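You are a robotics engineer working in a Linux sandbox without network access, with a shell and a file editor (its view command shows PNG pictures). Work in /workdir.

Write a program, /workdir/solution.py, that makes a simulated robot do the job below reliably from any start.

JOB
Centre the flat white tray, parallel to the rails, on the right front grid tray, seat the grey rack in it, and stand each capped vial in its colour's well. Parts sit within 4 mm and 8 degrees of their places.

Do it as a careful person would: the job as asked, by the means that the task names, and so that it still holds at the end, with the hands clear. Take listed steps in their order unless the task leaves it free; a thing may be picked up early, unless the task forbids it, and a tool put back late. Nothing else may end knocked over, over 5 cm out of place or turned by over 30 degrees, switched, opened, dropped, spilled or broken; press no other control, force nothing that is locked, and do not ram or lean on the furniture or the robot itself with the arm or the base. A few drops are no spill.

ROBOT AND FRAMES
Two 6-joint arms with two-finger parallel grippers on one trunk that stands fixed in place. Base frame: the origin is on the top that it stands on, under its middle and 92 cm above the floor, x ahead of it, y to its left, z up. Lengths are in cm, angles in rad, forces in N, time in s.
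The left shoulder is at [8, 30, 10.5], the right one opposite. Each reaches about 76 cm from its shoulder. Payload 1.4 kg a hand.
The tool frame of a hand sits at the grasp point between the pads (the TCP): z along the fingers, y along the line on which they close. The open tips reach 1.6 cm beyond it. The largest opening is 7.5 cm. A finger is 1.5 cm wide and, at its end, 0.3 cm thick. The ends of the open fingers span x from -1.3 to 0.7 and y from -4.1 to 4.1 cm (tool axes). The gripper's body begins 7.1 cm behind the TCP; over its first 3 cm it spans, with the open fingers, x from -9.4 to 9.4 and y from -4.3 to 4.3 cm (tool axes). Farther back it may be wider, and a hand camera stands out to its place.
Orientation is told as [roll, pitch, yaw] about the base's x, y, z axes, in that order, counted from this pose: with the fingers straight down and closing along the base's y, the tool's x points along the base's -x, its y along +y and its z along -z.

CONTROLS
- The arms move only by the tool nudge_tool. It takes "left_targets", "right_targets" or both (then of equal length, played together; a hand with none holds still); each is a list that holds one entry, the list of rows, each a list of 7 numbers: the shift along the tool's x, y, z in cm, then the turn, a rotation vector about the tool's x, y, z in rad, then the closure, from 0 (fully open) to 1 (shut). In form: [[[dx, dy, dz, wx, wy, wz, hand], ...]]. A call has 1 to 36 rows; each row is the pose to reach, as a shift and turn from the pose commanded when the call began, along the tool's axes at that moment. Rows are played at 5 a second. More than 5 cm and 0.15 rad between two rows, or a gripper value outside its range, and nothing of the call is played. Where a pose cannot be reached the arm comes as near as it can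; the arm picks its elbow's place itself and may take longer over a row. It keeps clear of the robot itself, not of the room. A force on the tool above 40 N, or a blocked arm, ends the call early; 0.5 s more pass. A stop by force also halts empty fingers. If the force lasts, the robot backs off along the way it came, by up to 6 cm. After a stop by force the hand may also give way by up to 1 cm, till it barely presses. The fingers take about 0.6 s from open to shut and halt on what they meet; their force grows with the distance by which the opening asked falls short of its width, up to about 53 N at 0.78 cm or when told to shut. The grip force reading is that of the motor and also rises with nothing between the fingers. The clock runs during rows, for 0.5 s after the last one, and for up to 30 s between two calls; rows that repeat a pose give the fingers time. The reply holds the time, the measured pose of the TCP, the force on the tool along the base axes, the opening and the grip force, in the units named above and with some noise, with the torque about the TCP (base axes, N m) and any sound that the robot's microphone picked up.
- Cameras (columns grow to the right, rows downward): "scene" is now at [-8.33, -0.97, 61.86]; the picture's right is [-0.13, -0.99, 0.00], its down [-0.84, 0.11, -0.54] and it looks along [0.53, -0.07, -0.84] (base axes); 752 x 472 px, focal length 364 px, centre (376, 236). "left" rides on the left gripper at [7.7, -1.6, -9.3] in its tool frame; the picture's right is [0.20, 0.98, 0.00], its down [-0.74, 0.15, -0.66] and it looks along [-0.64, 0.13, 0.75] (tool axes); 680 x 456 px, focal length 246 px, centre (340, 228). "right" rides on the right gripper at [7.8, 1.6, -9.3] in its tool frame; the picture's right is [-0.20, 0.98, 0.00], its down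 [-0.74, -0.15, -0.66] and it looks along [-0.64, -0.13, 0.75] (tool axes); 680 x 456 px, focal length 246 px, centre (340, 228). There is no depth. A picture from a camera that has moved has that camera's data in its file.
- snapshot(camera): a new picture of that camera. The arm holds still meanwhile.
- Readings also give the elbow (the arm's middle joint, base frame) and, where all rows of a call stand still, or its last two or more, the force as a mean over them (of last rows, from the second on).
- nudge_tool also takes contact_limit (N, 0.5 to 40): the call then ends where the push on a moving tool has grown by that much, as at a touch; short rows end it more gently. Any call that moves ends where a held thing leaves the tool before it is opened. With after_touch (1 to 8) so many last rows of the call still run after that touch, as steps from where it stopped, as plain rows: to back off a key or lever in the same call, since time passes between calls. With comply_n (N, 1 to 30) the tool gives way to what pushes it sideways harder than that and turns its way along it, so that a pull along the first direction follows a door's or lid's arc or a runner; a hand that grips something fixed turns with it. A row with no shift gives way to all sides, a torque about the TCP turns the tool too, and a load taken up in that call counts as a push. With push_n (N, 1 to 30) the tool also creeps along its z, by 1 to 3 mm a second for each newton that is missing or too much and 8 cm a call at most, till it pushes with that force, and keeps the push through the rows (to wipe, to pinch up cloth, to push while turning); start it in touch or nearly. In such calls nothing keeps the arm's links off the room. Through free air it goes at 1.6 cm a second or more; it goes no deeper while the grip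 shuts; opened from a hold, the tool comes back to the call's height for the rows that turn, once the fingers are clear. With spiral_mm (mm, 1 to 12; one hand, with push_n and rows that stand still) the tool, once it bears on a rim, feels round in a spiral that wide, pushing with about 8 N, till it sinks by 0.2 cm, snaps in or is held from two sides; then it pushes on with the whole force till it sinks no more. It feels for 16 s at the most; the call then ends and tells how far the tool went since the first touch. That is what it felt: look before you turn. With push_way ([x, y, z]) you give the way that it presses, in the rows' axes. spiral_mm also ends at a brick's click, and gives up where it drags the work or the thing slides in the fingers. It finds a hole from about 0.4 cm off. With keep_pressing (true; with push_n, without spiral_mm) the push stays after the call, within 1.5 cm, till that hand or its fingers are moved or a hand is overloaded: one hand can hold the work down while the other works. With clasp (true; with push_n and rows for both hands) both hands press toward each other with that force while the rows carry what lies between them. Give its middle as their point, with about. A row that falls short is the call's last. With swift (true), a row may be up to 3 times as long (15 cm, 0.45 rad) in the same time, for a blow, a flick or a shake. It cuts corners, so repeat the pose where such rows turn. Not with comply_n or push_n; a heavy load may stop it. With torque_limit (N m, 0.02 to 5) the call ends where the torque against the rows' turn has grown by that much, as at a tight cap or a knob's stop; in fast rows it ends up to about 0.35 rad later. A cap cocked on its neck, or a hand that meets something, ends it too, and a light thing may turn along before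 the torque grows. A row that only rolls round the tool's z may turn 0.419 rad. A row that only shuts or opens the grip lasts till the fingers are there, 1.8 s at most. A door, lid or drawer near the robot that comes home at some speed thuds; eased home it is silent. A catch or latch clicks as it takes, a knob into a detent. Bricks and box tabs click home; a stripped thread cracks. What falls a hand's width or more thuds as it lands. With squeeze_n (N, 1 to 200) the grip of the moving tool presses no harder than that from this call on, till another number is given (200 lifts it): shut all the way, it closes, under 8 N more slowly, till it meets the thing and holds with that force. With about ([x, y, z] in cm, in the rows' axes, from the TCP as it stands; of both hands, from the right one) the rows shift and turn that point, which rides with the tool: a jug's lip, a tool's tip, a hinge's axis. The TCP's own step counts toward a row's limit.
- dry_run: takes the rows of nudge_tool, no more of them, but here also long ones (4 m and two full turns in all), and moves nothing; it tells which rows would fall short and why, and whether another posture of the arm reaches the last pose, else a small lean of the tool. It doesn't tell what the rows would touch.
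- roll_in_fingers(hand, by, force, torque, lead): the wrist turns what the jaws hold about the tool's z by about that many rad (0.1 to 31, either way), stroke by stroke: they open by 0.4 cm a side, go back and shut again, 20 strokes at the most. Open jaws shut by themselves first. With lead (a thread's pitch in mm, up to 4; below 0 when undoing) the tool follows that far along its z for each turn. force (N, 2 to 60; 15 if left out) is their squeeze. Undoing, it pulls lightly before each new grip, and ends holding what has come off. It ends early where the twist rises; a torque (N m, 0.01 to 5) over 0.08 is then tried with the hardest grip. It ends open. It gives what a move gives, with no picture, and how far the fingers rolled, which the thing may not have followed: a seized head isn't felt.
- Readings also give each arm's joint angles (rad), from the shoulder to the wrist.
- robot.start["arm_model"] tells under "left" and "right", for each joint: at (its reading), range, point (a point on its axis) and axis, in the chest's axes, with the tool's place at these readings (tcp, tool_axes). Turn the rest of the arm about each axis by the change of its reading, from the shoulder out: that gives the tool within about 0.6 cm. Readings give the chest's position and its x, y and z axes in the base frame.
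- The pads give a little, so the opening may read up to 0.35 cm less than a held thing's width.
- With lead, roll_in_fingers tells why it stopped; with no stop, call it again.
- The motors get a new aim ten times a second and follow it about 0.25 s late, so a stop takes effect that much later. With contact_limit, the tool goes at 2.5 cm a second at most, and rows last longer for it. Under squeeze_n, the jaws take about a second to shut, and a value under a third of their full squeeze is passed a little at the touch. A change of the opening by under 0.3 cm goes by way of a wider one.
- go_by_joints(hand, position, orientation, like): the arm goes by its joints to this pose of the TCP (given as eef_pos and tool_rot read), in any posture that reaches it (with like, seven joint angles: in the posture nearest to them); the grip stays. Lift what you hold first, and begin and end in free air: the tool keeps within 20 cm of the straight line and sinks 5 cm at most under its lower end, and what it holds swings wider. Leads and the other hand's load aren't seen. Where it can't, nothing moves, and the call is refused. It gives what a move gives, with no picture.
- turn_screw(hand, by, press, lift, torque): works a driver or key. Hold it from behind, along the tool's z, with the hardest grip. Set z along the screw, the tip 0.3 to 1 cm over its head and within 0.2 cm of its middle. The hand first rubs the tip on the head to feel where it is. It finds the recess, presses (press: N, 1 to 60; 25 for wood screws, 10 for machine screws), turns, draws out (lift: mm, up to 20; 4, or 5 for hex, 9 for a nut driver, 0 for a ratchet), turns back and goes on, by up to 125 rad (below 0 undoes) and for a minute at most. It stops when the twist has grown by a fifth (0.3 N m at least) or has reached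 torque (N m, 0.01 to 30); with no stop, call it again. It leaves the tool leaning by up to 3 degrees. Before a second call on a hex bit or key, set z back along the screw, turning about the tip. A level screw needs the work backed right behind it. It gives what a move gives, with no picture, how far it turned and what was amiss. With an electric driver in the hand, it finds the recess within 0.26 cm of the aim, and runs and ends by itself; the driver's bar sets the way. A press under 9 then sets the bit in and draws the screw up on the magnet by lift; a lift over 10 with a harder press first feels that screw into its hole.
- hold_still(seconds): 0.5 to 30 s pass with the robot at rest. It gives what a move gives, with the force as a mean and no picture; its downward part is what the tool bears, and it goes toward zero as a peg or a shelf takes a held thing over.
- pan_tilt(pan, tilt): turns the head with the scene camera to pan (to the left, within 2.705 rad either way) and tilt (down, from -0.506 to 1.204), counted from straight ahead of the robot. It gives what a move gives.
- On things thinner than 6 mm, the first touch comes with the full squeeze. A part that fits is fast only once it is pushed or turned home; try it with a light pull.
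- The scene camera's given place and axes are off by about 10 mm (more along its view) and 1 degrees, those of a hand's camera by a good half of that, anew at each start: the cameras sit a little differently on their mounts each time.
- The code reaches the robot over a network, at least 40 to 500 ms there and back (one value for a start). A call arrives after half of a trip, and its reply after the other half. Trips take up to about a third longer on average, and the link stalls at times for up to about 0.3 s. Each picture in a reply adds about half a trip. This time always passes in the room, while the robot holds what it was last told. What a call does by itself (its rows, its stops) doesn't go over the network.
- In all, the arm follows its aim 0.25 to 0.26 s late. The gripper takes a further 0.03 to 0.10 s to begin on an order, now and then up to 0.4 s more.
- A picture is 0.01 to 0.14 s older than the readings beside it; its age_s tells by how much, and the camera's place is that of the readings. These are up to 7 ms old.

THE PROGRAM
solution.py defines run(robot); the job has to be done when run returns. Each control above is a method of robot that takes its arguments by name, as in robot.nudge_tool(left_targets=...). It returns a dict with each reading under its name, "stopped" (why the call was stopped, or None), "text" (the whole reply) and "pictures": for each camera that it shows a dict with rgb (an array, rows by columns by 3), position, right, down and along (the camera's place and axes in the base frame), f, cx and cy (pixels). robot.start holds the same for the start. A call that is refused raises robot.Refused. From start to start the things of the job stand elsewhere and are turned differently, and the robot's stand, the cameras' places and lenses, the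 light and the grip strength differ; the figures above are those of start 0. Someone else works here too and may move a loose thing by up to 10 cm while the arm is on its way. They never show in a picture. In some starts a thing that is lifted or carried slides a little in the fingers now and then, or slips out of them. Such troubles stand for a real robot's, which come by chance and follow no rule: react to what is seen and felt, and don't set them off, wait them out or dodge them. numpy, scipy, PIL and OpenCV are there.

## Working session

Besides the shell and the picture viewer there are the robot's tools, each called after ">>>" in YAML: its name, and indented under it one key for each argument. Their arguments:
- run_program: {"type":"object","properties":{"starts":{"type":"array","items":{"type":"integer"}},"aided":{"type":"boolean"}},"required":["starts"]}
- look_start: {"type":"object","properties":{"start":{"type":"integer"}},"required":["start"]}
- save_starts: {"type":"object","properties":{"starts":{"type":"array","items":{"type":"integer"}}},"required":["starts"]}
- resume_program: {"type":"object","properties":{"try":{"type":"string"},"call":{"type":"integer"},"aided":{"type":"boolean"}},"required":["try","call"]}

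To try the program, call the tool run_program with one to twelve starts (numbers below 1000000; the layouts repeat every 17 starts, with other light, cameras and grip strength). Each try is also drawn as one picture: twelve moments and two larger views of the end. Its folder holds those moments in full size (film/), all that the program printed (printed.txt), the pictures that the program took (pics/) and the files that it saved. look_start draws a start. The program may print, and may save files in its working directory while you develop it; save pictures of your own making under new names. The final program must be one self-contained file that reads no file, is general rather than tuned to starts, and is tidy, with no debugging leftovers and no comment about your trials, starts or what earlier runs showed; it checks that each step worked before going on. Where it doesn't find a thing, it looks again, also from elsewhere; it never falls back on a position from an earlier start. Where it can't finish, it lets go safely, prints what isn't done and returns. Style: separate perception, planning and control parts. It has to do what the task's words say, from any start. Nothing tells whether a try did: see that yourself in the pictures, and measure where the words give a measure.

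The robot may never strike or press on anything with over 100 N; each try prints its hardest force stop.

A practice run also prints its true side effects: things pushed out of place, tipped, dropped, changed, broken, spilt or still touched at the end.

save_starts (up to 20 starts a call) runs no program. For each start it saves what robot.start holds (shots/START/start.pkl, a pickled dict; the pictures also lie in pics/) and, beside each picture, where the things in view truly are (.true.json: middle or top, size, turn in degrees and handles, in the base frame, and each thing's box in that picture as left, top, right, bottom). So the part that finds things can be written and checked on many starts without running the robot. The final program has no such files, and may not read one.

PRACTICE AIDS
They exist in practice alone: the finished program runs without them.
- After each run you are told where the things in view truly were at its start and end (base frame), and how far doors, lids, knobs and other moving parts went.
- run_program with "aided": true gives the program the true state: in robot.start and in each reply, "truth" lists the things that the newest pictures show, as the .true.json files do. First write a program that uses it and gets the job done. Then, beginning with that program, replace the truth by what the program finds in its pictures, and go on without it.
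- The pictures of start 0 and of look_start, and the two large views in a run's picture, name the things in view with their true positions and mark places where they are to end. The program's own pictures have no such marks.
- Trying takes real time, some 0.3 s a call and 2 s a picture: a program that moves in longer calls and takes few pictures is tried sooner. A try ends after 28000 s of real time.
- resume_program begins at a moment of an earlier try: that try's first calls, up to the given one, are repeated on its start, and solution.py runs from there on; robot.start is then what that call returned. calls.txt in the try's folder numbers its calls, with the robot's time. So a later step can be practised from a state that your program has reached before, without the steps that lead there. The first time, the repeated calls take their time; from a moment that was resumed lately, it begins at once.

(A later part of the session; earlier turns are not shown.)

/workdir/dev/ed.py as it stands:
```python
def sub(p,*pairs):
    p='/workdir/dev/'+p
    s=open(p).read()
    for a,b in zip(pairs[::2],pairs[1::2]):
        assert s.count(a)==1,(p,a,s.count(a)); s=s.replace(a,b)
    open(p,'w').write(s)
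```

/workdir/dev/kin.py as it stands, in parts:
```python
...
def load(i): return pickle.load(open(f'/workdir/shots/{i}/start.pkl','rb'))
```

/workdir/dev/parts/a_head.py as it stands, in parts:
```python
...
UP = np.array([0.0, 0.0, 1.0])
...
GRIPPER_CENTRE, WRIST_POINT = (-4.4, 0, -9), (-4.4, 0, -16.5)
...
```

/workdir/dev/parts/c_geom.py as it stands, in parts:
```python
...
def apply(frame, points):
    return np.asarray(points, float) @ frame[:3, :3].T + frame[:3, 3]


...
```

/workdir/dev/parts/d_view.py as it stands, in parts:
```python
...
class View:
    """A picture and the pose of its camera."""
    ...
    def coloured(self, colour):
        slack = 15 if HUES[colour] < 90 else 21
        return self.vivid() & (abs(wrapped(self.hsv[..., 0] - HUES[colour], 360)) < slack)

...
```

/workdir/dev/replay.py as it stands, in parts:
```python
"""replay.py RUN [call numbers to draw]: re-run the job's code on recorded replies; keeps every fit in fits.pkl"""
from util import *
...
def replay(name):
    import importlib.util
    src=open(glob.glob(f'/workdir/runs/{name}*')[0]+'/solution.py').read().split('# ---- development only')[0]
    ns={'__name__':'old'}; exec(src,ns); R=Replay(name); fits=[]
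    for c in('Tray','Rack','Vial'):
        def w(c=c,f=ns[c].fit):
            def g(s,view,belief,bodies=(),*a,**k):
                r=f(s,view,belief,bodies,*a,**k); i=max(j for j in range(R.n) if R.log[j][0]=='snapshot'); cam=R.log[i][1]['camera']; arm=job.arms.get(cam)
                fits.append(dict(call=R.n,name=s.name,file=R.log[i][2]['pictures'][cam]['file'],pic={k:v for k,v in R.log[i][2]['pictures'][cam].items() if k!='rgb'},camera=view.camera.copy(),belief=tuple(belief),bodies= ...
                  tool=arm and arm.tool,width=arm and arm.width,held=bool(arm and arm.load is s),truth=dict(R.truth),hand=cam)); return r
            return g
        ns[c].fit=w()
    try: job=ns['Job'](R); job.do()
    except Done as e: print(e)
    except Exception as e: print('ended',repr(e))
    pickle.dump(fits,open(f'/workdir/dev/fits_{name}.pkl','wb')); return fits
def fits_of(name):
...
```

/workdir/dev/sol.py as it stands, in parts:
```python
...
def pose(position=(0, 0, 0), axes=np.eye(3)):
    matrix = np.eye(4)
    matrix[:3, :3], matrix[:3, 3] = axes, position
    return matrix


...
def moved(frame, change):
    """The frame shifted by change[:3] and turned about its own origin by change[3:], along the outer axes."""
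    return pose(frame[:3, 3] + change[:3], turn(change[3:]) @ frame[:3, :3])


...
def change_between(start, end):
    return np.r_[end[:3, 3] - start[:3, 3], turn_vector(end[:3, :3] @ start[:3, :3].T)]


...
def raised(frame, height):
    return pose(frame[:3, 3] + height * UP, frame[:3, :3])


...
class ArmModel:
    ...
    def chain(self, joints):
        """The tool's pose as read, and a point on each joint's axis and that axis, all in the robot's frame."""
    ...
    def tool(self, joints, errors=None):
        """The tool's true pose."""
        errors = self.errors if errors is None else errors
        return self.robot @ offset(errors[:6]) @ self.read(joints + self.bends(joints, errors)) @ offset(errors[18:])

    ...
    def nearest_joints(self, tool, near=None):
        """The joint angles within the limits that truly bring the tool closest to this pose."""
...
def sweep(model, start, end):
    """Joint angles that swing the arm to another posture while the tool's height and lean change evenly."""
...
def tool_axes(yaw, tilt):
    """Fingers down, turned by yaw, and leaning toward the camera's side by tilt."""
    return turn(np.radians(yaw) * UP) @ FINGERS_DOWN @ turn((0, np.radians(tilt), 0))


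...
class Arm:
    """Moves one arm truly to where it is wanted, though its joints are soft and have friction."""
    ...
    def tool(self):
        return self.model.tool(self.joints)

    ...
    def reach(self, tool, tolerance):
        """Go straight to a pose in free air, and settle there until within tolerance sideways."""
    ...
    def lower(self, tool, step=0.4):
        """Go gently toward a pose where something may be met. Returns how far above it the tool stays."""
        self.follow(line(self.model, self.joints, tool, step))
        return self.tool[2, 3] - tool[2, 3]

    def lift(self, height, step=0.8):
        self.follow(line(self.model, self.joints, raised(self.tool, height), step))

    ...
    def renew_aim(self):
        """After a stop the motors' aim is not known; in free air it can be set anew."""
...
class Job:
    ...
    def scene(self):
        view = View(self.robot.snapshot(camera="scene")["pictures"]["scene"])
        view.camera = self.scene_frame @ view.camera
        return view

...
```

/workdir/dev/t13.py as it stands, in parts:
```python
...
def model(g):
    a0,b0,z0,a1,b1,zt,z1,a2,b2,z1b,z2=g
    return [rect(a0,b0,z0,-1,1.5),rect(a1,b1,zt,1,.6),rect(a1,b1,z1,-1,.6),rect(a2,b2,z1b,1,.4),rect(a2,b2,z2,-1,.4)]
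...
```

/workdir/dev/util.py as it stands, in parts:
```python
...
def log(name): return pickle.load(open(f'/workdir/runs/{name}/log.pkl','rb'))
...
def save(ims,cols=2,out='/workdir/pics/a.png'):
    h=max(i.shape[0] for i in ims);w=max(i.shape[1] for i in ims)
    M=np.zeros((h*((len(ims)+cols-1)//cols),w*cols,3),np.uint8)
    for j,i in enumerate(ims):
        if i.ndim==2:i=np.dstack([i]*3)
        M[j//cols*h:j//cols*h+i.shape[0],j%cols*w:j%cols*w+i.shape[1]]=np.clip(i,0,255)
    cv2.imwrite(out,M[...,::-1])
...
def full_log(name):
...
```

```bash
cd /workdir/dev; ls ../runs/013_start6/film ../runs/013_start6/pics; python - <<'E'
from util import *
st,calls=log('013_start6')
for n,kw,r in calls[-3:]: print(n,r['left_eef_pos'],r['left_tool_rot'],r['left_joint angles'],r['left_wrist_force'],r['left_elbow'])
fs=sorted(glob.glob('/workdir/runs/013_start6/film/*.png'))
save([cv2.resize(np.array(Image.open(f).convert('RGB')),(752,472)) for f in fs[-2:]])
E
```

```text
../runs/013_start6/film:
00_0s.png
01_7s.png
02_7s.png
03_14s.png
04_14s.png
05_15s.png
06_15s.png
07_17s.png
08_17s.png
09_22s.png
10_22s.png
11_22s.png

../runs/013_start6/pics:
000_left.json
000_left.png
000_right.json
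000_right.png
000_scene.json
000_scene.png
008_scene.json
008_scene.png
009_scene.json
009_scene.pngTraceback (most recent call last):
  File "<stdin>", line 3, in <module>
KeyError: 'left_eef_pos'
```

View /workdir/pics/a.png

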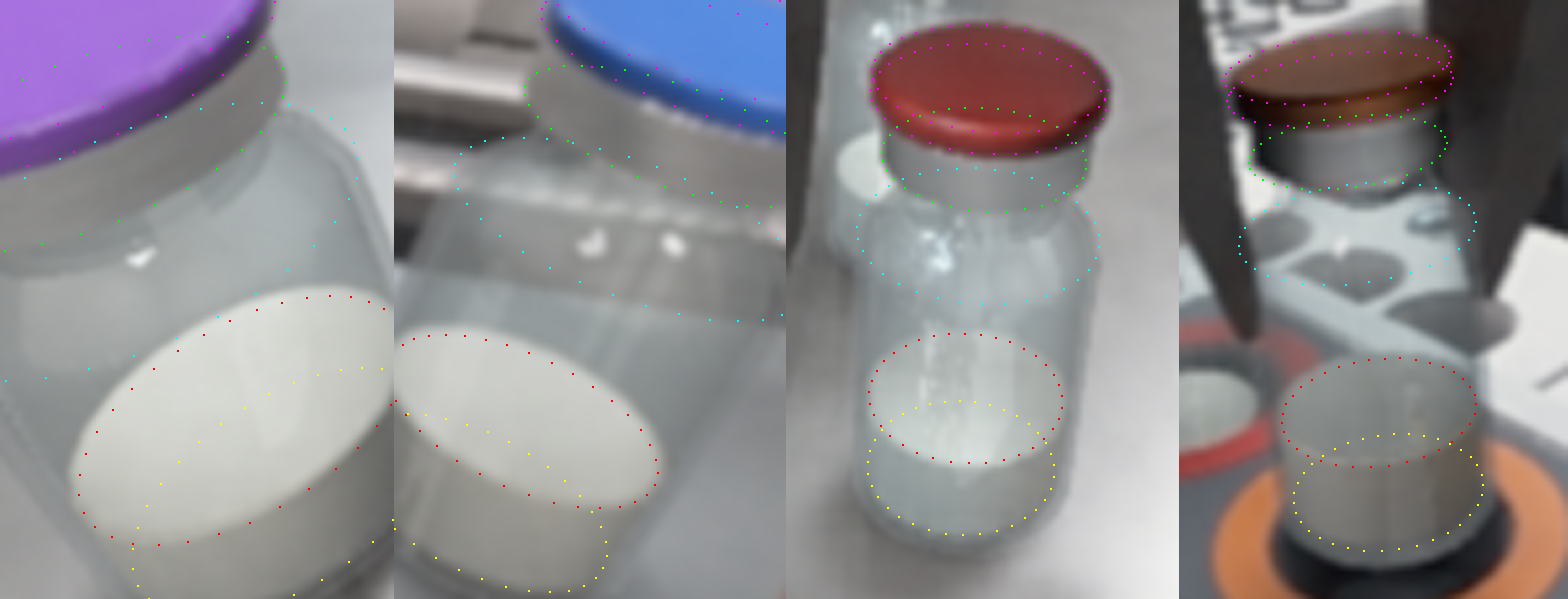

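```bash
cd /workdir/dev; python - <<'E'
from util import *
st,calls=log('013_start6')
for n,kw,r in calls:
    if 'left_eef_pos' in r: print(n,r['left_eef_pos'],r['left_tool_rot'],r['left_joint angles'],r['left_wrist_force'],r['left_elbow'])
print(np.array(calls[-1][1]['left_targets'][0])[::3])
fs=sorted(glob.glob('/workdir/runs/013_start6/film/*.png'))
save([cv2.resize(np.array(Image.open(f).convert('RGB')),(752,472)) for f in (fs[-1],'/workdir/runs/013_start6/pics/009_scene.png')])
E
```

```text
go_by_joints [39.72, 29.38, 11.76] [-0.011, 0.005, 0.005] [0.01, 0.431, 0.0, 1.328, 1.386, 1.56, 0.016] [-0.8, 0.6, 0.4] [18.8, 29.72, 34.42]
nudge_tool [14.02, 59.16, 18.44] [-0.002, -0.132, 1.3] [-1.302, 0.192, 0.0, 1.361, 1.456, 1.569, -0.002] [-1.6, -1.4, -1.3] [7.83, 36.59, 36.52]
go_by_joints [14.03, 59.17, 18.44] [-0.002, -0.132, 1.3] [-1.302, 0.192, 0.0, 1.361, 1.456, 1.569, -0.002] [-0.9, -1.7, -1.9] [7.83, 36.59, 36.52]
nudge_tool [14.04, 59.2, 18.47] [-0.002, -0.132, 1.3] [-1.302, 0.194, 0.0, 1.36, 1.456, 1.569, -0.002] [0.2, -1.1, -1.7] [7.83, 36.59, 36.52]
pan_tilt [14.04, 59.21, 18.47] [-0.002, -0.134, 1.3] [-1.302, 0.194, 0.0, 1.36, 1.456, 1.569, -0.002] [-1.6, -2.0, -1.5] [7.83, 36.59, 36.52]
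nudge_tool [16.93, 62.61, 21.25] [0.433, -0.161, 0.634] [-1.038, 0.161, 0.0, 1.356, 1.304, 1.906, -0.424] [-1.8, 1.6, 5.3] [9.23, 35.32, 36.64]
[[  0.41   0.07  -0.02   0.     0.01  -0.     0.  ]
 [  0.41   0.07  -0.02   0.     0.01  -0.     0.  ]
 [  0.19  -1.33   0.45   0.02   0.     0.07   0.  ]
 [  0.01  -4.39   0.79   0.04  -0.02   0.23   0.  ]
 [  0.26  -9.13   1.8    0.08  -0.02   0.45   0.  ]
 [  1.64 -15.06   2.22   0.14  -0.05   0.74   0.  ]
 [  4.54 -21.56   2.49   0.22  -0.08   1.06   0.  ]
 [  9.12 -27.83   2.56   0.31  -0.1    1.39   0.  ]
 [ 14.77 -33.61   1.74   0.42  -0.15   1.72   0.  ]
 [ 21.59 -37.44   1.42   0.53  -0.15   2.01   0.  ]
 [ 28.19 -39.64   1.05   0.64  -0.14   2.27   0.  ]
 [ 33.6  -39.81   0.81   0.71  -0.08   2.46   0.  ]]
```

View /workdir/pics/a.png

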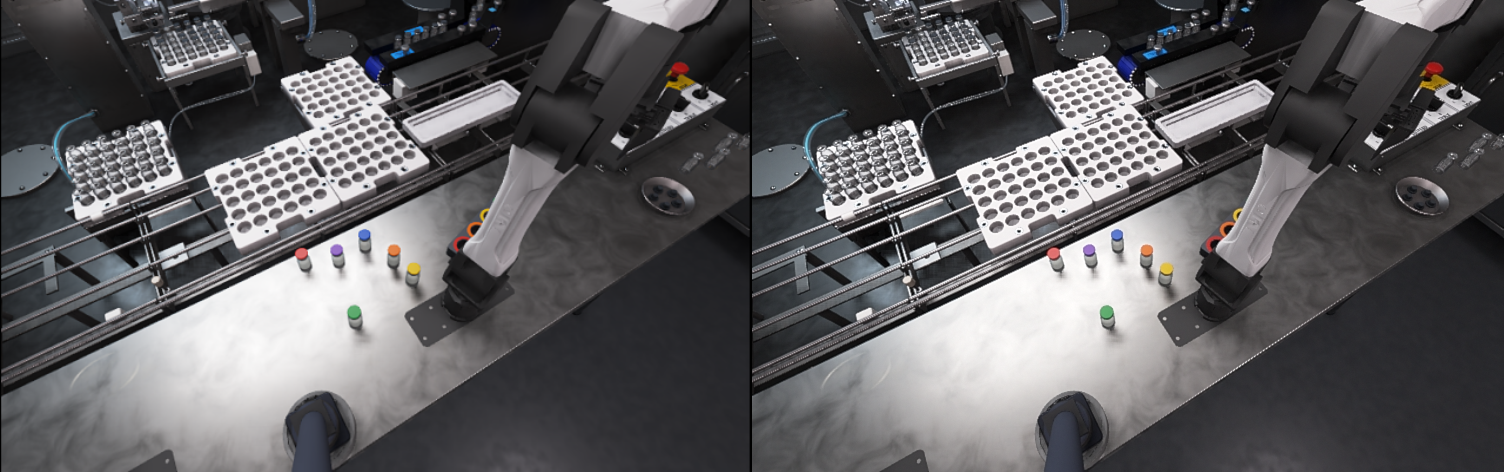

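```bash
cd /workdir; cat > solution.py <<'E'
def run(robot):
    for pan in (1.1, -1.2):
        robot.pan_tilt(pan=pan, tilt=0.55)
        robot.snapshot(camera="scene")
E
```

```text
(no output)
```

>>> resume_program:
  try: "013_start6"
  call: 8

```text
start 6: the program ran to its end; ended at 27 s after 4 calls; force stops 1, the hardest at 42 N; side effects: none; picture: runs/014_start6/film.png
truly, at the start (base frame, cm): flat white tray middle [46.3, -62.0, 0.9], turned -90.0 degrees; grey sample rack middle [17.7, -47.5, 1.2], turned -73.0 degrees; green-capped vial middle [12.3, -12.2, 2.6], turned 36.0 degrees; red-capped vial middle [26.7, -9.3, 2.6], turned -112.0 degrees; purple-capped vial middle [24.2, -15.1, 2.6], turned -61.0 degrees; yellow-capped vial middle [14.0, -24.9, 2.6], turned -178.0 degrees; blue-capped vial middle [24.5, -20.9, 2.6], turned -94.0 degrees; orange-capped vial middle [18.9, -23.9, 2.6], turned -83.0 degrees; central grid tray middle [46.6, -32.6, 1.4], turned -90.0 degrees; lane stop peg middle [37.0, 15.5, 0.8], slid to 0.0 (shut 0.0, open 2.5); left grid tray middle [46.6, -10.4, 1.4], turned -90.0 degrees; glass vial middle [64.3, 14.6, 1.9], turned 135.0 degrees; glass vial middle [64.3, 11.3, 1.9], turned 172.0 degrees; glass vial middle [67.9, 14.6, 1.9], turned -3.0 degrees; glass vial middle [64.3, 8.1, 1.9], turned -151.0 degrees; glass vial middle [67.9, 11.3, 1.9], turned 34.0 degrees
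truly, at the end (base frame, cm): flat white tray middle [46.3, -62.0, 0.9], turned -90.0 degrees; grey sample rack middle [17.7, -47.5, 1.2], turned -73.0 degrees; infeed switch middle [17.8, -82.5, 7.1], turned to 0.0 degrees (shut 0.0, open 60.0); rubber stopper middle [4.4, -79.1, 0.9], turned -90.0 degrees; main switch middle [25.2, -82.5, 7.1], turned to 60.0 degrees (shut 0.0, open 60.0); rubber stopper middle [1.6, -79.1, 0.9], turned -90.0 degrees; rubber stopper middle [5.2, -81.7, 0.9], turned -90.0 degrees; steel dish middle [3.0, -81.0, 0.9], turned -90.0 degrees; rubber stopper middle [0.8, -81.7, 0.9], turned -90.0 degrees; rubber stopper middle [3.0, -83.3, 0.9], turned -90.0 degrees; outfeed switch middle [17.8, -91.0, 7.1], turned to 0.0 degrees (shut 0.0, open 60.0); fill button middle [25.2, -91.0, 6.8], slid to -0.0 (shut 0.0, open 0.4); glass vial middle [6.0, -92.0, 2.4], turned -102.0 degrees; turntable switch middle [17.8, -99.4, 7.1], turned to 0.0 degrees (shut 0.0, open 60.0); glass vial middle [4.0, -98.0, 2.4], turned -65.0 degrees; reset button middle [25.2, -99.4, 6.8], slid to -0.0 (shut 0.0, open 0.4)
truly, parts that move: lane stop peg slides from 0 (shut) to 25 (open) mm: 0 at the start, 0 to 0 on the way, 0 at the end; infeed switch turns from 0 (shut) to 60 (open) degrees: 0 at the start, 0 to 0 on the way, 0 at the end; main switch turns from 0 (shut) to 60 (open) degrees: 60 at the start, 60 to 60 on the way, 60 at the end; outfeed switch turns from 0 (shut) to 60 (open) degrees: 0 at the start, 0 to 0 on the way, 0 at the end; turntable switch turns from 0 (shut) to 60 (open) degrees: 0 at the start, 0 to 0 on the way, 0 at the end; fill button slides from 0 (shut) to 4 (open) mm: -0 at the start, -0 to -0 on the way, -0 at the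 end; reset button slides from 0 (shut) to 4 (open) mm: -0 at the start, -0 to -0 on the way, -0 at the end
```

```bash
cd /workdir/dev; python - <<'E'
from util import *
r=sorted(glob.glob('/workdir/runs/*'))[-1]
fs=sorted(glob.glob(r+'/pics/*scene.png')); print(fs)
save([np.array(Image.open(f).convert('RGB')) for f in fs[-2:]])
E
```

```text
['/workdir/runs/014_start6/pics/014_scene.png', '/workdir/runs/014_start6/pics/016_scene.png']
```

View /workdir/pics/a.png

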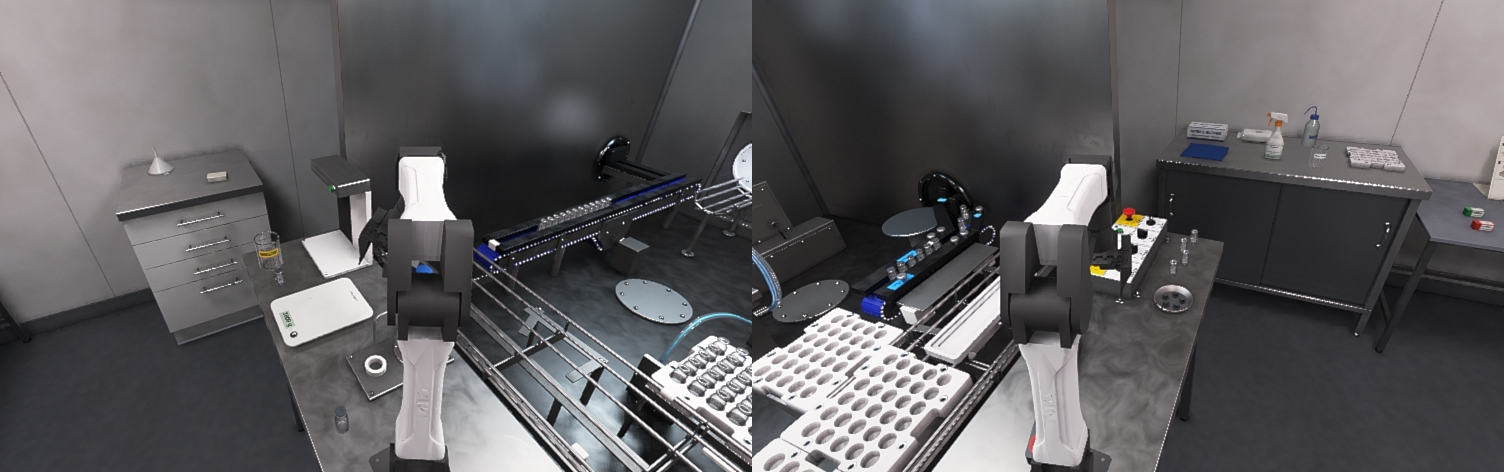

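```bash
cd /workdir/dev; python - <<'E'
from util import *
f='/workdir/runs/014_start6/pics/014_scene'; j=json.load(open(f+'.json')); print(j.keys())
E
cd ../runs; head -6 013_start6/trace.txt | tail -2; echo; awk '/green vial ====/{f=1} f' 013_start10/trace.txt | head -8 | tr -s ' '; echo; awk '/white tray ====/{f=1} f' 013_start1/trace.txt | grep -v "set_op" | tr -s ' ' | uniq -w 12 | head -32; for s in 4 10 14 8; do echo; awk '/white tray ====/{f=1} /grey rack ====/{f=0} f' 013_start$s/trace.txt | grep -E "fit" | tr -s ' '| uniq -w 12 | tail -n 7; done
```

```text
dict_keys(['position', 'right', 'down', 'along', 'f', 'cx', 'cy', 'age_s'])
7   fit white [ -0.38 -29.65   0.09  -0.64  -0.33  -0.5 ] 292 0.97 T [ -0.3 -29.4] z0.9 f0.0 y0 t0
7   fit grey [-29.29 -14.91   0.01  -0.03  -0.02  17.32] 75 0.22 T [-28.9 -14.9] z1.2 f0.0 y17 t0

187 pick left green vial ==========
190 recover !!!!!!!! (Trouble('not seen'),)
192 set_opening 4.4 4.38 0.0
197 may_take True [-0.64 -0.34 2.44 1.1 1.92 1.7 ]
197 pick left green vial ==========
200 recover !!!!!!!! (Trouble('not seen'),)
202 set_opening 4.4 4.38 0.1
207 may_take True [-0.64 -0.34 2.44 1.1 1.92 1.7 ]

48 pick right white tray ==========
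52 fit white [ -0.26 -29.6 -0.11 0.13 -0.08 0.23] 304 0.88 T [ -0.3 -29.4] z0.9 f0.0 y0 t0
54 fit white [ -0.2 -29.6 0. -0.07 -0.09 0.06] 146 0.74 T [ -0.3 -29.4] z0.9 f0.0 y0 t0
55 reach 0.12 [ 0.05 -0.03 0.06] bias [ 2. -9. 3. 1. 3. -2.]
56 fit white [ -0.15 -29.6 0.02 0.16 0.06 -0.06] 153 0.83 T [ -0.3 -29.4] z0.9 f0.0 y0 t0
57 lower [-0.05 -0.03 0.45] z 2.21 [-2.5, 1.9, -0.7]
57 recover !!!!!!!! (Trouble('blocked'),)
63 fit white [ -0.35 -29.62 0.09 -0.53 -0.19 -0.28] 299 1.0 T [ -0.3 -29.4] z0.9 f0.0 y0 t0
64 may_take True [-0.61 0.79 1.12 1.17 1.57 0.95]
64 pick right white tray ==========
67 fit white [ -0.33 -29.61 -0.12 0.12 -0.05 0.09] 309 0.9 T [ -0.3 -29.4] z0.9 f0.0 y0 t0
69 fit white [ -0.18 -29.61 -0.03 -0.1 -0.07 0.05] 146 0.74 T [ -0.3 -29.4] z0.9 f0.0 y0 t0
71 reach 0.12 [-0.04 0.03 0.03] bias [ 1. 6. -3. 1. 3. -3.]
72 fit white [ -0.22 -29.61 -0.05 0.34 0.15 -0.05] 148 0.8 T [ -0.3 -29.4] z0.9 f0.0 y0 t0
73 lower [ 0.01 -0.04 0.1 ] z 2.14 [-2.1, 1.8, 0.1]
74 fit white [ -0.22 -29.61 -0.03 0.13 0.37 -0.11] 135 0.79 T [ -0.3 -29.4] z0.9 f0.0 y0 t0
76 fit white [ -0.28 -29.59 -0.1 0.17 -0.84 -0.46] 76 0.58 T [ -0.2 -29.4] z0.9 f0.0 y0 t0
78 fit white [ -0.15 -29.6 2.48 0.07 -1.42 -0.69] 86 0.64 T [ -0.1 -29.4] z3.4 f2.5 y0 t1
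78 put right ----
80 fit white [ 0.07 -0.33 4.37 -0.83 0.89 -0.31] 83 0.63 T [ 0.2 -0.3] z5.2 f3.9 y0 t2
80 seen_pose False
80 recover !!!!!!!! (Trouble('grid not seen'),)
82 put right ----
84 fit white [ 0.06 0.01 5.16 -0.02 0.36 0.2 ] 85 0.64 T [0.1 0.2] z6.0 f4.9 y1 t1
84 seen_pose False
84 recover !!!!!!!! (Trouble('grid not seen'),)
86 put right ----
88 fit white [ 0.05 -0.07 5.46 -0.03 -0.21 0.23] 90 0.69 T [0.1 0.1] z6.3 f5.3 y1 t0
88 seen_pose False
88 recover !!!!!!!! (Trouble('grid not seen'),)

58 fit white [ -0.52 -29.45 -0.23 0.41 0.75 0.17] 56 0.47 T [ -0.5 -29.4] z0.9 f0.0 y0 t0
60 fit white [ -1.32 -29.51 1.29 0.27 3.04 -0.02] 62 0.52 T [ -1.2 -29.4] z2.3 f1.2 y0 t3
62 fit white [-0.72 -0.62 3.62 -2. 2.13 -0.4 ] 74 0.62 T [-0.6 -0.6] z4.5 f2.9 y0 t3
64 fit white [-0.05 0.18 3.4 -0.05 0.27 0.2 ] 69 0.58 T [0. 0.2] z4.3 f3.4 y0 t0
66 fit white [ 0.02 0.23 3.23 0.24 0.24 -0.09] 71 0.59 T [0.1 0.2] z4.1 f3.2 y0 t0
68 fit white [-0.08 0.23 2.81 0.2 0.04 0.02] 71 0.59 T [0. 0.2] z3.7 f2.8 y0 t0
74 fit white [-0.04 0.15 2.73 0.02 -0.34 0.08] 310 0.93 T [-0.1 0.2] z3.7 f2.8 y0 t0

58 fit white [ -0.86 -29.74 0.14 0.06 0.24 -0.25] 120 0.79 T [ -0.4 -29.4] z0.9 f0.0 y0 t0
60 fit white [ -1.92 -29.98 1.78 -0.67 3.22 -1. ] 87 0.59 T [ -1.4 -29.5] z2.5 f1.2 y0 t3
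62 fit white [-0.82 -0.76 3.48 -1.36 2.48 -0.19] 109 0.74 T [-0.6 -0.5] z4.3 f2.8 y0 t3
65 fit white [-0.01 -0.35 3.55 -0.07 -0.21 -0.21] 97 0.66 T [ 0.2 -0.1] z4.4 f3.4 y0 t0
67 fit white [-0.12 -0.17 3.4 0.16 -0.04 0.1 ] 98 0.66 T [0.1 0. ] z4.2 f3.2 y1 t0
69 fit white [-0.02 -0.19 2.92 -0.11 -0.26 0.09] 97 0.65 T [0. 0.1] z3.7 f2.8 y1 t0
74 fit white [ 0.36 1.72 2.76 0.05 -0.64 0.14] 238 0.8 T [0.2 0.1] z3.7 f2.8 y0 t0

61 fit white [ -0.47 -29.51 -0.11 -0.38 -0.03 -0.16] 68 0.5 T [ -0.3 -29.4] z0.9 f0.0 y0 t0
63 fit white [ -1.13 -29.32 1.79 0.48 1.57 -0.13] 77 0.57 T [ -0.9 -29.2] z2.7 f1.4 y0 t2
65 fit white [-0.43 -0.3 4.44 -1.07 1.88 -0.3 ] 76 0.55 T [-0.3 -0.3] z5.4 f4.0 y0 t2
68 fit white [-0.09 0.03 3.4 0.22 0.37 -0.11] 75 0.55 T [0. 0.1] z4.3 f3.2 y0 t1
71 fit white [-0.11 0.05 3.46 0.24 -0.01 -0.01] 76 0.55 T [0. 0.1] z4.4 f3.3 y0 t0
73 fit white [ 0.03 0.1 2.87 0.15 -0.19 0.08] 75 0.55 T [0.2 0.1] z3.8 f2.8 y0 t0
78 fit white [ 0.11 0.06 2.74 -0.01 -0.44 0.2 ] 316 0.95 T [0.2 0.1] z3.7 f2.8 y0 t0

59 fit white [ -0.21 -29.42 -0.12 -0.06 0.05 -0.05] 87 0.65 T [ -0.4 -29.4] z0.9 f0.0 y0 t0
61 fit white [ -0.95 -29.28 1.54 0.36 2.17 -0.04] 85 0.65 T [ -1.1 -29.3] z2.5 f1.2 y0 t2
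63 fit white [-0.55 -0.44 4.35 -1.09 1.82 0.09] 84 0.63 T [-0.6 -0.6] z5.3 f4.0 y0 t2
66 fit white [ 0.17 0.22 3.46 0.47 0.26 -0.01] 83 0.62 T [0.1 0.1] z4.4 f3.3 y0 t1
68 fit white [ 0.11 0.01 3.48 0.31 0.25 -0.03] 84 0.63 T [ 0. -0.2] z4.4 f3.4 y0 t0
70 fit white [ 0.09 0.02 2.79 0.31 0.15 -0.05] 85 0.63 T [-0.1 -0.2] z3.8 f2.8 y0 t0
75 fit white [-0.05 -0.21 2.71 0.07 -0.35 -0.04] 322 0.95 T [ 0. -0.2] z3.7 f2.8 y0 t0
```

```bash
cd /workdir/dev; awk '/yellow vial ====/{f=1} /green vial ====/{f=0} f' ../runs/013_start4/trace.txt | tail -n +11 | grep -v grey | tr -s ' ' | head -12;  awk '/purple vial ====/{f=1} f' ../runs/013_start4/trace.txt | grep -B4 recover | tr -s ' '; cat > pic.py <<'E'
from util import *
ims=[]
for a in sys.argv[1:]:
    if '_' in a: st,calls=full_log(a); continue
    i=max(j for j in range(int(a)) if calls[j][0]=='snapshot'); c,p=next(iter(calls[i][2]['pictures'].items()))
    im=np.ascontiguousarray(p['rgb'] if c=='scene' else p['rgb'][::-1,::-1]); cv2.putText(im,f'{i+1} {c}',(5,20),0,0.7,(0,255,0),2); ims.append(im)
save(ims)
E
python pic.py 013_start10 190 74 013_start1 80 57
```

```text
178 fit yellow [-0.31 2.54 8.17 -0.58 -0.02 0.12] 62 0.74 T [-0.3 2.5] z11.0 f8.3 y250 t2
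179 reach 0.15 [ 0.05 -0.06 -0.09] bias [ 1. -6. -4. 3. 1. -3.]
180 fit yellow [-0.11 2.43 6.08 0.06 -0.01 0.45] 63 0.75 T [-0.1 2.4] z8.8 f6.1 y250 t1
186 reach 0.07 [0.07 0.01 0.15] bias [ 2. 5. -13. 9. 1. -4.]
187 fit yellow [-0.04 2.44 6.46 0.37 -0.46 0.19] 66 0.79 T [0. 2.4] z9.2 f6.5 y250 t1
188 lower [0.1 0.05 0.47] z 8.86 [2.3, 1.5, 2.3]
189 fit yellow [-0.02 2.47 5.38 0.37 -0.32 0.36] 55 0.77 T [-0.1 2.5] z8.1 f5.5 y250 t0
189 recover !!!!!!!! (Trouble('blocked'),)
191 put right ----
193 fit yellow [-0.17 2.43 8.29 0.17 -0.06 0.21] 63 0.75 T [-0.2 2.4] z11.0 f8.3 y250 t1
194 reach 0.15 [ 0.01 -0.01 -0.04] bias [ 3. 2. -7. 3. 3. -5.]
195 fit yellow [-0.22 2.47 6.22 0.24 0.01 0.49] 63 0.75 T [-0.3 2.4] z8.9 f6.3 y251 t1
282 fit purple [-21.39 21.8 -0.11 0.07 -0.15 0. ] 82 0.87 T [-21.5 21.8] z2.6 f0.0 y-39 t0
285 reach 0.12 [ 0.02 -0.02 0.12] bias [ 0. 6. -17. 12. -1. -2.]
286 fit purple [-21.34 21.96 -0.08 0.2 -0.37 0. ] 86 0.91 T [-21.5 21.8] z2.6 f0.0 y-39 t0
287 lower [0.07 0.17 0.44] z 3.71 [-0.5, -0.1, 0.1]
287 recover !!!!!!!! (Trouble('blocked'),)
--
298 fit purple [-21.46 21.79 -0.17 0.11 -0.2 0.01] 81 0.86 T [-21.5 21.8] z2.6 f0.0 y-39 t0
302 reach 0.12 [-0.1 -0.03 -0.08] bias [ -0. 1. -16. 9. -1. -4.]
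303 fit purple [-21.35 21.98 -0.07 0.2 -0.42 0.01] 87 0.93 T [-21.5 21.8] z2.6 f0.0 y-39 t0
304 lower [0.15 0.2 0.77] z 3.72 [0.3, 1.0, 1.0]
304 recover !!!!!!!! (Trouble('blocked'),)
```

View /workdir/pics/a.png

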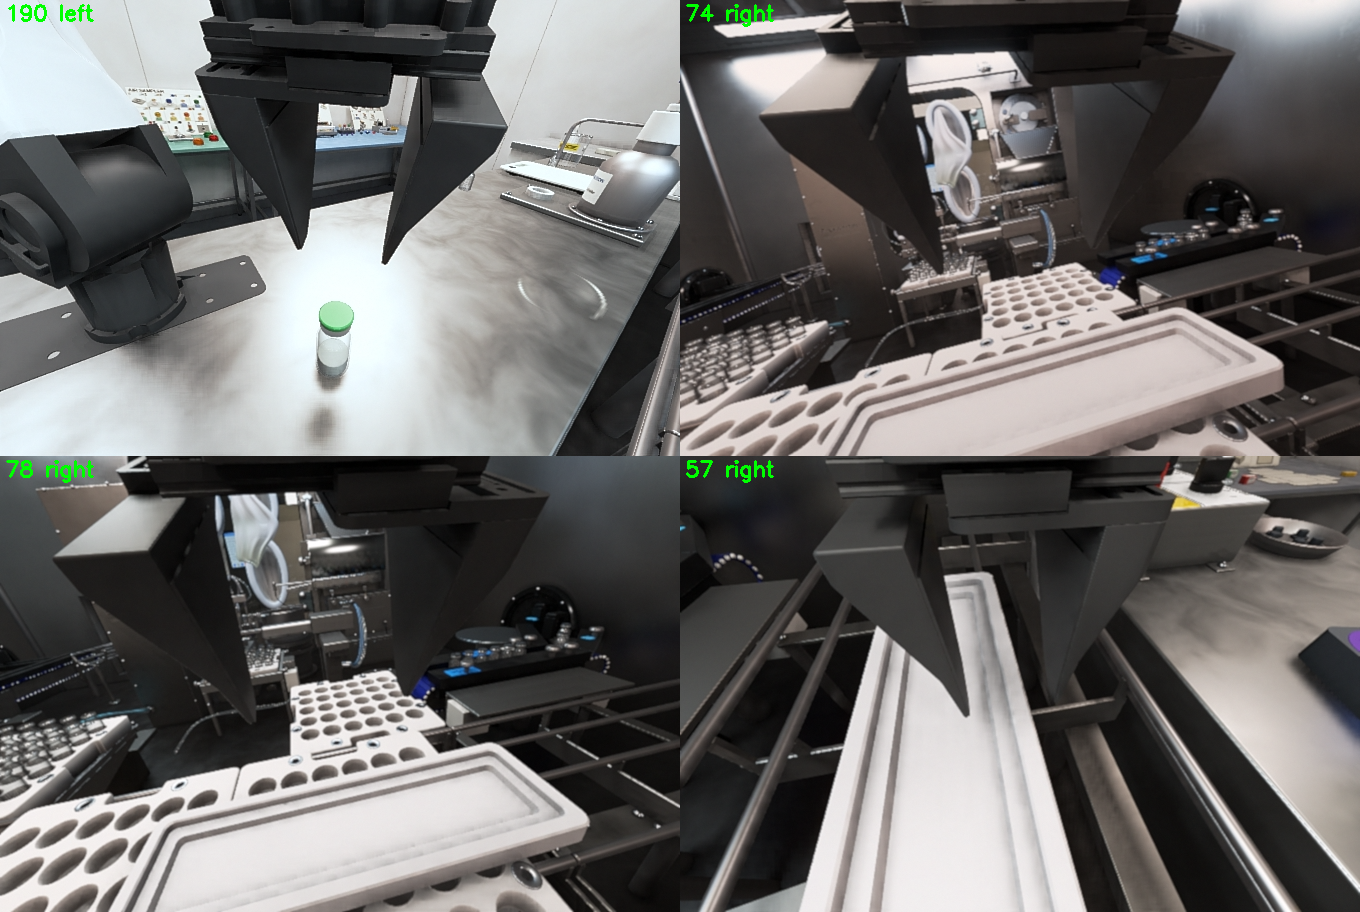

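```bash
cd /workdir/dev; sed -i "s#glob.glob(f'/workdir/runs/{name}\*')\[0\]#sorted(glob.glob(f'/workdir/runs/{name}*'))[0]#" util.py replay.py; python - <<'E'
from ed import sub
sub('replay.py',"    try: job=ns['Job'](R)","""    moves=[]; fo=ns['Arm'].follow
    def follow(s,path,settling=False,**k):
        q0,b=s.joints,s.bias; fo(s,path,settling,**k); tool,points,axes=s.model.chain(s.joints)
        moves.append(dict(call=R.n,hand=s.hand,q0=q0,want=path[-1],bias=b,q=s.joints,settling=settling,by=sys._getframe(1).f_code.co_name,load=s.load and s.load.name,n=len(path),
            lever=(np.cross(UP, apply(tool, GRIPPER_CENTRE) - points) * axes).sum(1),J=np.cross(axes,tool[:3,3]-points)))
    ns['Arm'].follow=follow
    try: job=ns['Job'](R)""","    pickle.dump(fits,","    pickle.dump(moves,open(f'/workdir/dev/moves_{name}.pkl','wb')); pickle.dump(fits,")
from util import *
st,calls=full_log('013_start10'); v=View(calls[189][2]['pictures']['left']); print(v.hsv[140,343],v.rgb[140,343],calls[189][2]['pictures']['left']['rgb'][140,343], v.coloured('green').sum())
E
(for s in 4 14; do python -c "from replay import *; replay('013_start$s')"; done & for s in 10 8 1; do python -c "from replay import *; replay('013_start$s')"; done; wait) >/dev/null; cat > t26.py <<'E'
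from util import *
np.set_printoptions(precision=0)
for n in sys.argv[1:]:
    M=pickle.load(open(f'moves_{n}.pkl','rb')); print(n)
    for i,m in enumerate(M):
        if m['by']=='lower' and M[i-1]['by']!='lower' and (not m['load'] or 'vial' in m['load']):
            print(m['call'],m['hand'][0],'L' if m['load'] else '-','d',(m['want']-m['q0'])*1e3,'bias',m['bias']*1e3,'ideal',(m['bias']+m['want']-m['q'])*1e3,'lev',m['lever'][1].round())
E
python t26.py 013_start4 013_start14 013_start8 | tr -s ' ' | tr -d '.'
```

```text
[130.74   0.24 229.31] [173.45 229.31 183.45] [172 231 184] 229
013_start4
55 r - d [ 2 29 50 -79 3 5] bias [ 2 3 -1 2 -1 -0] ideal [ 0 6 -8 6 -2 -1] lev 350
81 r - d [ -6 51 65 -107 -3 -7] bias [ 0 -3 -2 6 -1 -5] ideal [-2 -8 -1 3 -0 -6] lev 140
111 l - d [ -1 27 141 -169 -2 -2] bias [ -1 -10 1 5 0 -4] ideal [-1 0 -7 0 -2 -7] lev 130
132 l L d [ -1 -2 62 -58 1 1] bias [ 1 -1 -11 8 6 1] ideal [ 3 -3 3 -0 6 2] lev 450
144 l - d [ 1 40 111 -145 -4 -2] bias [ 3 1 -0 4 0 -1] ideal [ 2 -3 7 -6 -3 6] lev 320
157 l L d [ -0 -9 69 -58 -1 -6] bias [-2 3 -6 7 -1 -5] ideal [-2 -4 -3 4 -1 -4] lev 460
171 r - d [ 1 45 105 -153 7 -1] bias [ 5 -5 -1 4 6 2] ideal [ 3 -6 7 -6 3 1] lev 320
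188 r L d [ 0 -2 63 -53 -1 -1] bias [ 2 5 -13 9 1 -4] ideal [ 2 5 3 -1 2 -3] lev 480
199 r L d [ 0 -7 72 -63 -2 -3] bias [ 3 4 -0 1 3 -3] ideal [ 1 7 -11 12 -0 -1] lev 480
211 r - d [ -2 15 123 -136 1 1] bias [-1 6 -9 8 3 -2] ideal [-2 5 2 -1 3 -3] lev 460
229 r L d [ 0 -6 70 -59 2 5] bias [ 1 -4 2 4 3 -1] ideal [ 0 -9 7 -1 3 -3] lev 460
241 r - d [ 4 43 118 -158 8 10] bias [ 2 -3 1 1 6 4] ideal [ 1 -6 3 -0 1 -2] lev 260
259 r L d [ 0 -9 61 -56 1 -4] bias [-0 -5 2 2 1 -6] ideal [ 2 7 8 -12 4 -3] lev 440
274 r L d [ -2 -14 69 -61 -1 3] bias [ -1 4 -12 10 -1 1] ideal [-2 -5 1 3 4 -4] lev 450
287 r - d [ 2 12 133 -146 0 1] bias [ 0 6 -17 12 -1 -2] ideal [ 0 1 10 -8 -1 -2] lev 500
304 r - d [ 0 15 120 -138 4 -3] bias [ -0 1 -16 9 -1 -4] ideal [ 1 4 6 -5 -1 2] lev 500
318 r - d [ 3 20 114 -129 3 1] bias [ 1 6 -9 11 -1 -2] ideal [ 3 3 5 -3 1 -1] lev 500
334 r L d [ -0 2 53 -50 -0 0] bias [ -3 3 -10 12 -3 -7] ideal [-3 7 -8 11 -3 -8] lev 420
013_start14
58 r - d [ 1 14 62 -77 4 6] bias [ 0 3 -6 5 2 1] ideal [ 1 3 1 1 3 -2] lev 410
85 r - d [ 6 30 74 -105 -2 4] bias [ 2 -9 0 2 0 -1] ideal [-4 -7 -0 1 -1 -6] lev 150
109 r - d [ -5 45 114 -162 -1 -6] bias [ 1 -10 -1 3 4 -1] ideal [-1 -7 4 -3 -0 3] lev 240
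124 r L d [ 1 -4 62 -58 1 -5] bias [ 4 3 -3 0 6 -3] ideal [ 4 -0 1 -1 8 1] lev 460
135 r - d [ -0 38 128 -168 0 -2] bias [ 4 -6 0 1 2 0] ideal [ 4 -5 2 -1 3 -2] lev 220
147 r L d [ -1 1 56 -54 -4 -1] bias [ 1 3 -7 6 1 1] ideal [ 1 4 -0 3 -0 -0] lev 430
158 r - d [ 1 36 115 -149 2 3] bias [ 1 0 -1 3 5 -2] ideal [ 3 3 2 -5 6 -1] lev 340
173 r L d [ -4 -4 65 -64 -8 -3] bias [ 1 1 -7 4 1 2] ideal [ 1 -4 2 -0 -1 2] lev 420
184 r - d [ 2 12 132 -147 3 0] bias [ 2 4 -3 -4 2 -4] ideal [ 2 7 1 -4 4 -2] lev 490
198 r L d [ -1 9 42 -49 -2 0] bias [ 1 5 -6 4 1 1] ideal [ 1 2 -2 -0 -1 0] lev 390
210 r - d [ -0 48 114 -159 -0 -0] bias [ 2 1 -3 5 3 -1] ideal [ 2 -1 2 -1 4 -0] lev 260
222 r L d [ 2 -4 60 -61 8 -3] bias [ 3 0 -2 4 5 -1] ideal [ 4 -4 -1 4 4 1] lev 400
235 r - d [ 5 27 117 -138 3 2] bias [ 2 8 -9 8 4 -2] ideal [ 4 5 1 -2 7 -1] lev 390
251 r L d [ 1 5 51 -52 5 1] bias [ 3 7 -8 9 4 -0] ideal [ 5 4 -4 4 4 2] lev 380
013_start8
56 r - d [ 0 15 56 -73 4 2] bias [ 2 -1 -3 5 0 -4] ideal [ 2 -2 3 -0 -3 -2] lev 380
83 r - d [ -2 33 70 -106 -1 -4] bias [ 5 -11 0 4 0 2] ideal [ 2 -15 4 1 -1 3] lev 150
111 l - d [ 2 42 123 -170 3 -1] bias [ 1 -3 2 -1 3 -5] ideal [-1 -5 4 -5 3 -6] lev 270
131 l L d [ -0 -2 59 -58 2 4] bias [ 1 6 -8 -1 -1 -0] ideal [ 1 0 -3 -3 1 -4] lev 490
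145 r - d [ 5 45 126 -170 7 7] bias [ 0 -10 2 1 2 -1] ideal [ 1 -3 1 -3 7 -5] lev 220
159 r L d [ -0 -4 67 -60 -1 -2] bias [ 0 -2 -0 0 -2 -6] ideal [ 1 -2 10 -6 -1 -6] lev 450
170 r - d [ -2 54 115 -167 2 1] bias [-1 -6 0 1 2 -2] ideal [-5 -6 2 -2 2 -4] lev 240
187 r L d [ 1 -2 57 -55 1 2] bias [ 1 1 -0 0 1 -2] ideal [ 2 0 -0 1 2 -0] lev 430
198 r - d [ 2 29 120 -151 4 -3] bias [ 0 2 2 -2 -1 -5] ideal [-0 -4 8 -5 -4 2] lev 390
213 r L d [ 1 -8 65 -58 0 -5] bias [ 1 2 -8 8 0 -4] ideal [ 1 1 3 -1 2 0] lev 430
225 r - d [ 4 41 110 -152 5 5] bias [ 2 -1 -1 4 5 0] ideal [-1 -8 6 -5 1 -9] lev 280
240 r L d [ -0 -8 66 -61 -3 -2] bias [ 2 -2 -3 2 -1 -5] ideal [ 2 -5 -0 1 -3 -7] lev 410
252 r - d [ -1 16 121 -141 1 -2] bias [ 1 6 -11 5 3 -3] ideal [-1 5 3 -6 2 0] lev 480
266 r L d [ 2 1 55 -58 3 3] bias [ 3 3 -9 7 4 -1] ideal [ 3 6 1 -2 5 -3] lev 390
```

```bash
cd /workdir/dev; cat > exp3.py <<'E'

def follow2(self, path, settling=False):
    at, ways, aims, end = self.joints, np.zeros(6), [], path[-1] + self.bias
    for joints in path:
        turning = abs(joints - at) > 0.002
        ways, at = np.where(turning, np.sign(joints - at), ways), np.where(turning, joints, at)
        aims.append(joints + self.bias + ways * self.FRICTION)
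    if settling:
        descent = path[-1] - self.model.nearest_joints(raised(self.model.tool(path[-1]), self.H), path[-1])
        ways = np.where(abs(descent) > 0.008, np.sign(descent), 1)
        back = ways * np.maximum(abs(descent), self.K * self.FRICTION + 0.006)
        aims[-1:] = [end - back - ways * self.FRICTION] * 2
        aims += [end + ways * self.FRICTION - share * back for share in self.SH]
    self.play(aims + [aims[-1], end])
    if settling:
        self.bias = np.clip(self.bias + self.G * (path[-1] - self.joints), -0.05, 0.05)
def run(robot):
    np.set_printoptions(precision=2, suppress=True, linewidth=200)
    arm = Arm(robot, "right"); arm.renew_aim(); f1 = Arm.follow; rng = np.random.default_rng(0); n = [0]
    play = arm.play
    def count(*a, **k): n[0] += 1; play(*a, **k)
    arm.play = count
    for name, f, H, K, SH, G in (("old", f1, 0, 0, 0, 0), ("a", follow2, 0.9, 0.4, (0.6, 0.3, 0.1, 0), 0.7), ("b", follow2, 1.2, 1.0, (0.8, 0.55, 0.3, 0.1, 0), 0.7)):
        Arm.follow, arm.H, arm.K, arm.SH, arm.G = f, H, K, SH, G; E = []; N = []
        for p, yaw, tilt in (((46, 3, 11), 30, -20), ((46, -12, 11), 0, -10), ((24, 18, 11), 90, -30), ((30, -25, 11), 60, 0)):
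            T = pose(p, tool_axes(yaw, tilt)); arm.follow(sweep(arm.model, arm.joints, arm.model.nearest_joints(raised(T, 2))), True); e = []
            for k in range(6):
                U = moved(T, np.r_[rng.normal(0, 0.2, 2), 0, 0, 0, 0]); n[0] = 0
                try: arm.reach(U, 0.07)
                except Trouble: pass
                N.append(n[0]); arm.lower(raised(U, -0.8)); e.append(change_between(raised(U, -0.8), arm.tool)[:3]); arm.lift(3)
            e = np.array(e); E.append((np.sqrt((e[:, :2] ** 2).sum(1).mean()), np.sqrt((e[:, 2] ** 2).mean())))
        print(name, np.array(E).T.ravel(), np.mean(N).round(1))
E
cat sol.py exp3.py > ../solution.py
```

```text
(no output)
```

>>> run_program:
  starts: [4,8]
  aided: true

```text
start 4: the program ran to its end; ended at 1340 s after 479 calls; force stops 0; side effects: none; picture: runs/015_start4/film.png
truly, at the start (base frame, cm): flat white tray middle [46.3, -32.0, 0.9], turned -90.0 degrees; grey sample rack middle [21.9, -24.0, 1.2], turned -87.0 degrees; green-capped vial middle [13.6, 17.7, 2.6], turned 117.0 degrees; red-capped vial middle [21.3, 27.3, 2.6], turned -74.0 degrees; purple-capped vial middle [25.2, 19.2, 2.6], turned -129.0 degrees; yellow-capped vial middle [16.3, 3.2, 2.6], turned 160.0 degrees; blue-capped vial middle [15.1, -5.0, 2.6], turned -89.0 degrees; orange-capped vial middle [25.6, 2.2, 2.6], turned -136.0 degrees; left grid tray middle [46.6, 19.6, 1.4], turned -90.0 degrees; lane stop peg middle [37.0, 45.5, 0.8], slid to 0.0 (shut 0.0, open 2.5); main switch middle [25.2, -52.5, 7.1], turned to 60.0 degrees (shut 0.0, open 60.0); glass vial middle [64.3, 38.1, 1.9], turned -151.0 degrees; glass vial middle [64.3, 41.3, 1.9], turned 172.0 degrees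; central grid tray middle [46.6, -2.6, 1.4], turned -90.0 degrees; glass vial middle [67.9, 38.1, 1.9], turned 71.0 degrees; infeed switch middle [17.8, -52.5, 7.1], turned to 0.0 degrees (shut 0.0, open 60.0)
truly, at the end (base frame, cm): flat white tray middle [46.3, -32.0, 0.9], turned -90.0 degrees; grey sample rack middle [21.9, -24.0, 1.2], turned -87.0 degrees; green-capped vial middle [13.6, 17.7, 2.6], turned 117.0 degrees; red-capped vial middle [21.3, 27.3, 2.6], turned -74.0 degrees; purple-capped vial middle [25.2, 19.2, 2.6], turned -129.0 degrees; yellow-capped vial middle [16.3, 3.2, 2.6], turned 160.0 degrees; blue-capped vial middle [15.1, -5.0, 2.6], turned -89.0 degrees; orange-capped vial middle [25.6, 2.2, 2.6], turned -136.0 degrees; left grid tray middle [46.6, 19.6, 1.4], turned -90.0 degrees; lane stop peg middle [37.0, 45.5, 0.8], slid to 0.0 (shut 0.0, open 2.5); glass vial middle [64.3, 38.1, 1.9], turned -151.0 degrees; glass vial middle [64.3, 41.3, 1.9], turned 172.0 degrees; central grid tray middle [46.6, -2.6, 1.4], turned -90.0 degrees; glass vial middle [67.9, 38.1, 1.9], turned 71.0 degrees; glass vial middle [67.9, 41.3, 1.9], turned 34.0 degrees; glass vial middle [71.6, 38.1, 1.9], turned -67.0 degrees
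truly, parts that move: lane stop peg slides from 0 (shut) to 25 (open) mm: 0 at the start, 0 to 0 on the way, 0 at the end; main switch turns from 0 (shut) to 60 (open) degrees: 60 at the start, 60 to 60 on the way, 60 at the end; infeed switch turns from 0 (shut) to 60 (open) degrees: 0 at the start, 0 to 0 on the way, 0 at the end
old [0.16 0.1  0.08 0.1  0.27 0.24 0.21 0.11] 4.8
a [0.11 0.12 0.08 0.1  0.42 0.16 0.32 0.09] 4.6
b [0.14 0.07 0.09 0.09 0.36 0.11 0.11 0.15] 4.0

start 8: the program ran to its end; ended at 1049 s after 424 calls; force stops 0; side effects: none; picture: runs/015_start8/film.png
truly, at the start (base frame, cm): flat white tray middle [46.3, -42.0, 0.9], turned -90.0 degrees; grey sample rack middle [22.4, -32.5, 1.2], turned -102.0 degrees; green-capped vial middle [8.9, 11.0, 2.6], turned -72.0 degrees; red-capped vial middle [26.0, 7.4, 2.6], turned -110.0 degrees; purple-capped vial middle [25.3, 17.8, 2.6], turned -94.0 degrees; yellow-capped vial middle [16.2, -4.6, 2.6], turned -70.0 degrees; blue-capped vial middle [22.9, -5.3, 2.6], turned -89.0 degrees; orange-capped vial middle [22.7, -11.3, 2.6], turned -55.0 degrees; lane stop peg middle [37.0, 35.5, 0.8], slid to 0.0 (shut 0.0, open 2.5); central grid tray middle [46.6, -12.6, 1.4], turned -90.0 degrees; left grid tray middle [46.6, 9.6, 1.4], turned -90.0 degrees; glass vial middle [64.3, 28.1, 1.9], turned -151.0 degrees; glass vial middle [64.3, 31.3, 1.9], turned 172.0 degrees; glass vial middle [64.3, 34.6, 1.9], turned 135.0 degrees; glass vial middle [67.9, 28.1, 1.9], turned 71.0 degrees; glass vial middle [67.9, 31.3, 1.9], turned 34.0 degrees
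truly, at the end (base frame, cm): flat white tray middle [46.3, -42.0, 0.9], turned -90.0 degrees; grey sample rack middle [22.4, -32.5, 1.2], turned -102.0 degrees; green-capped vial middle [8.9, 11.0, 2.6], turned -72.0 degrees; red-capped vial middle [26.0, 7.4, 2.6], turned -110.0 degrees; purple-capped vial middle [25.3, 17.8, 2.6], turned -94.0 degrees; yellow-capped vial middle [16.2, -4.6, 2.6], turned -70.0 degrees; blue-capped vial middle [22.9, -5.3, 2.6], turned -89.0 degrees; orange-capped vial middle [22.7, -11.3, 2.6], turned -55.0 degrees; lane stop peg middle [37.0, 35.5, 0.8], slid to 0.0 (shut 0.0, open 2.5); left grid tray middle [46.6, 9.6, 1.4], turned -90.0 degrees; central grid tray middle [46.6, -12.6, 1.4], turned -90.0 degrees; glass vial middle [64.3, 28.1, 1.9], turned -151.0 degrees; glass vial middle [64.3, 31.3, 1.9], turned 172.0 degrees; glass vial middle [64.3, 34.6, 1.9], turned 135.0 degrees; glass vial middle [67.9, 28.1, 1.9], turned 71.0 degrees; glass vial middle [67.9, 31.3, 1.9], turned 34.0 degrees
truly, parts that move: lane stop peg slides from 0 (shut) to 25 (open) mm: 0 at the start, 0 to 0 on the way, 0 at the end
old [0.13 0.06 0.05 0.05 0.44 0.19 0.23 0.09] 3.8
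a [0.11 0.07 0.08 0.04 0.48 0.16 0.25 0.11] 3.6
b [0.15 0.08 0.09 0.09 0.37 0.19 0.11 0.13] 3.7
```

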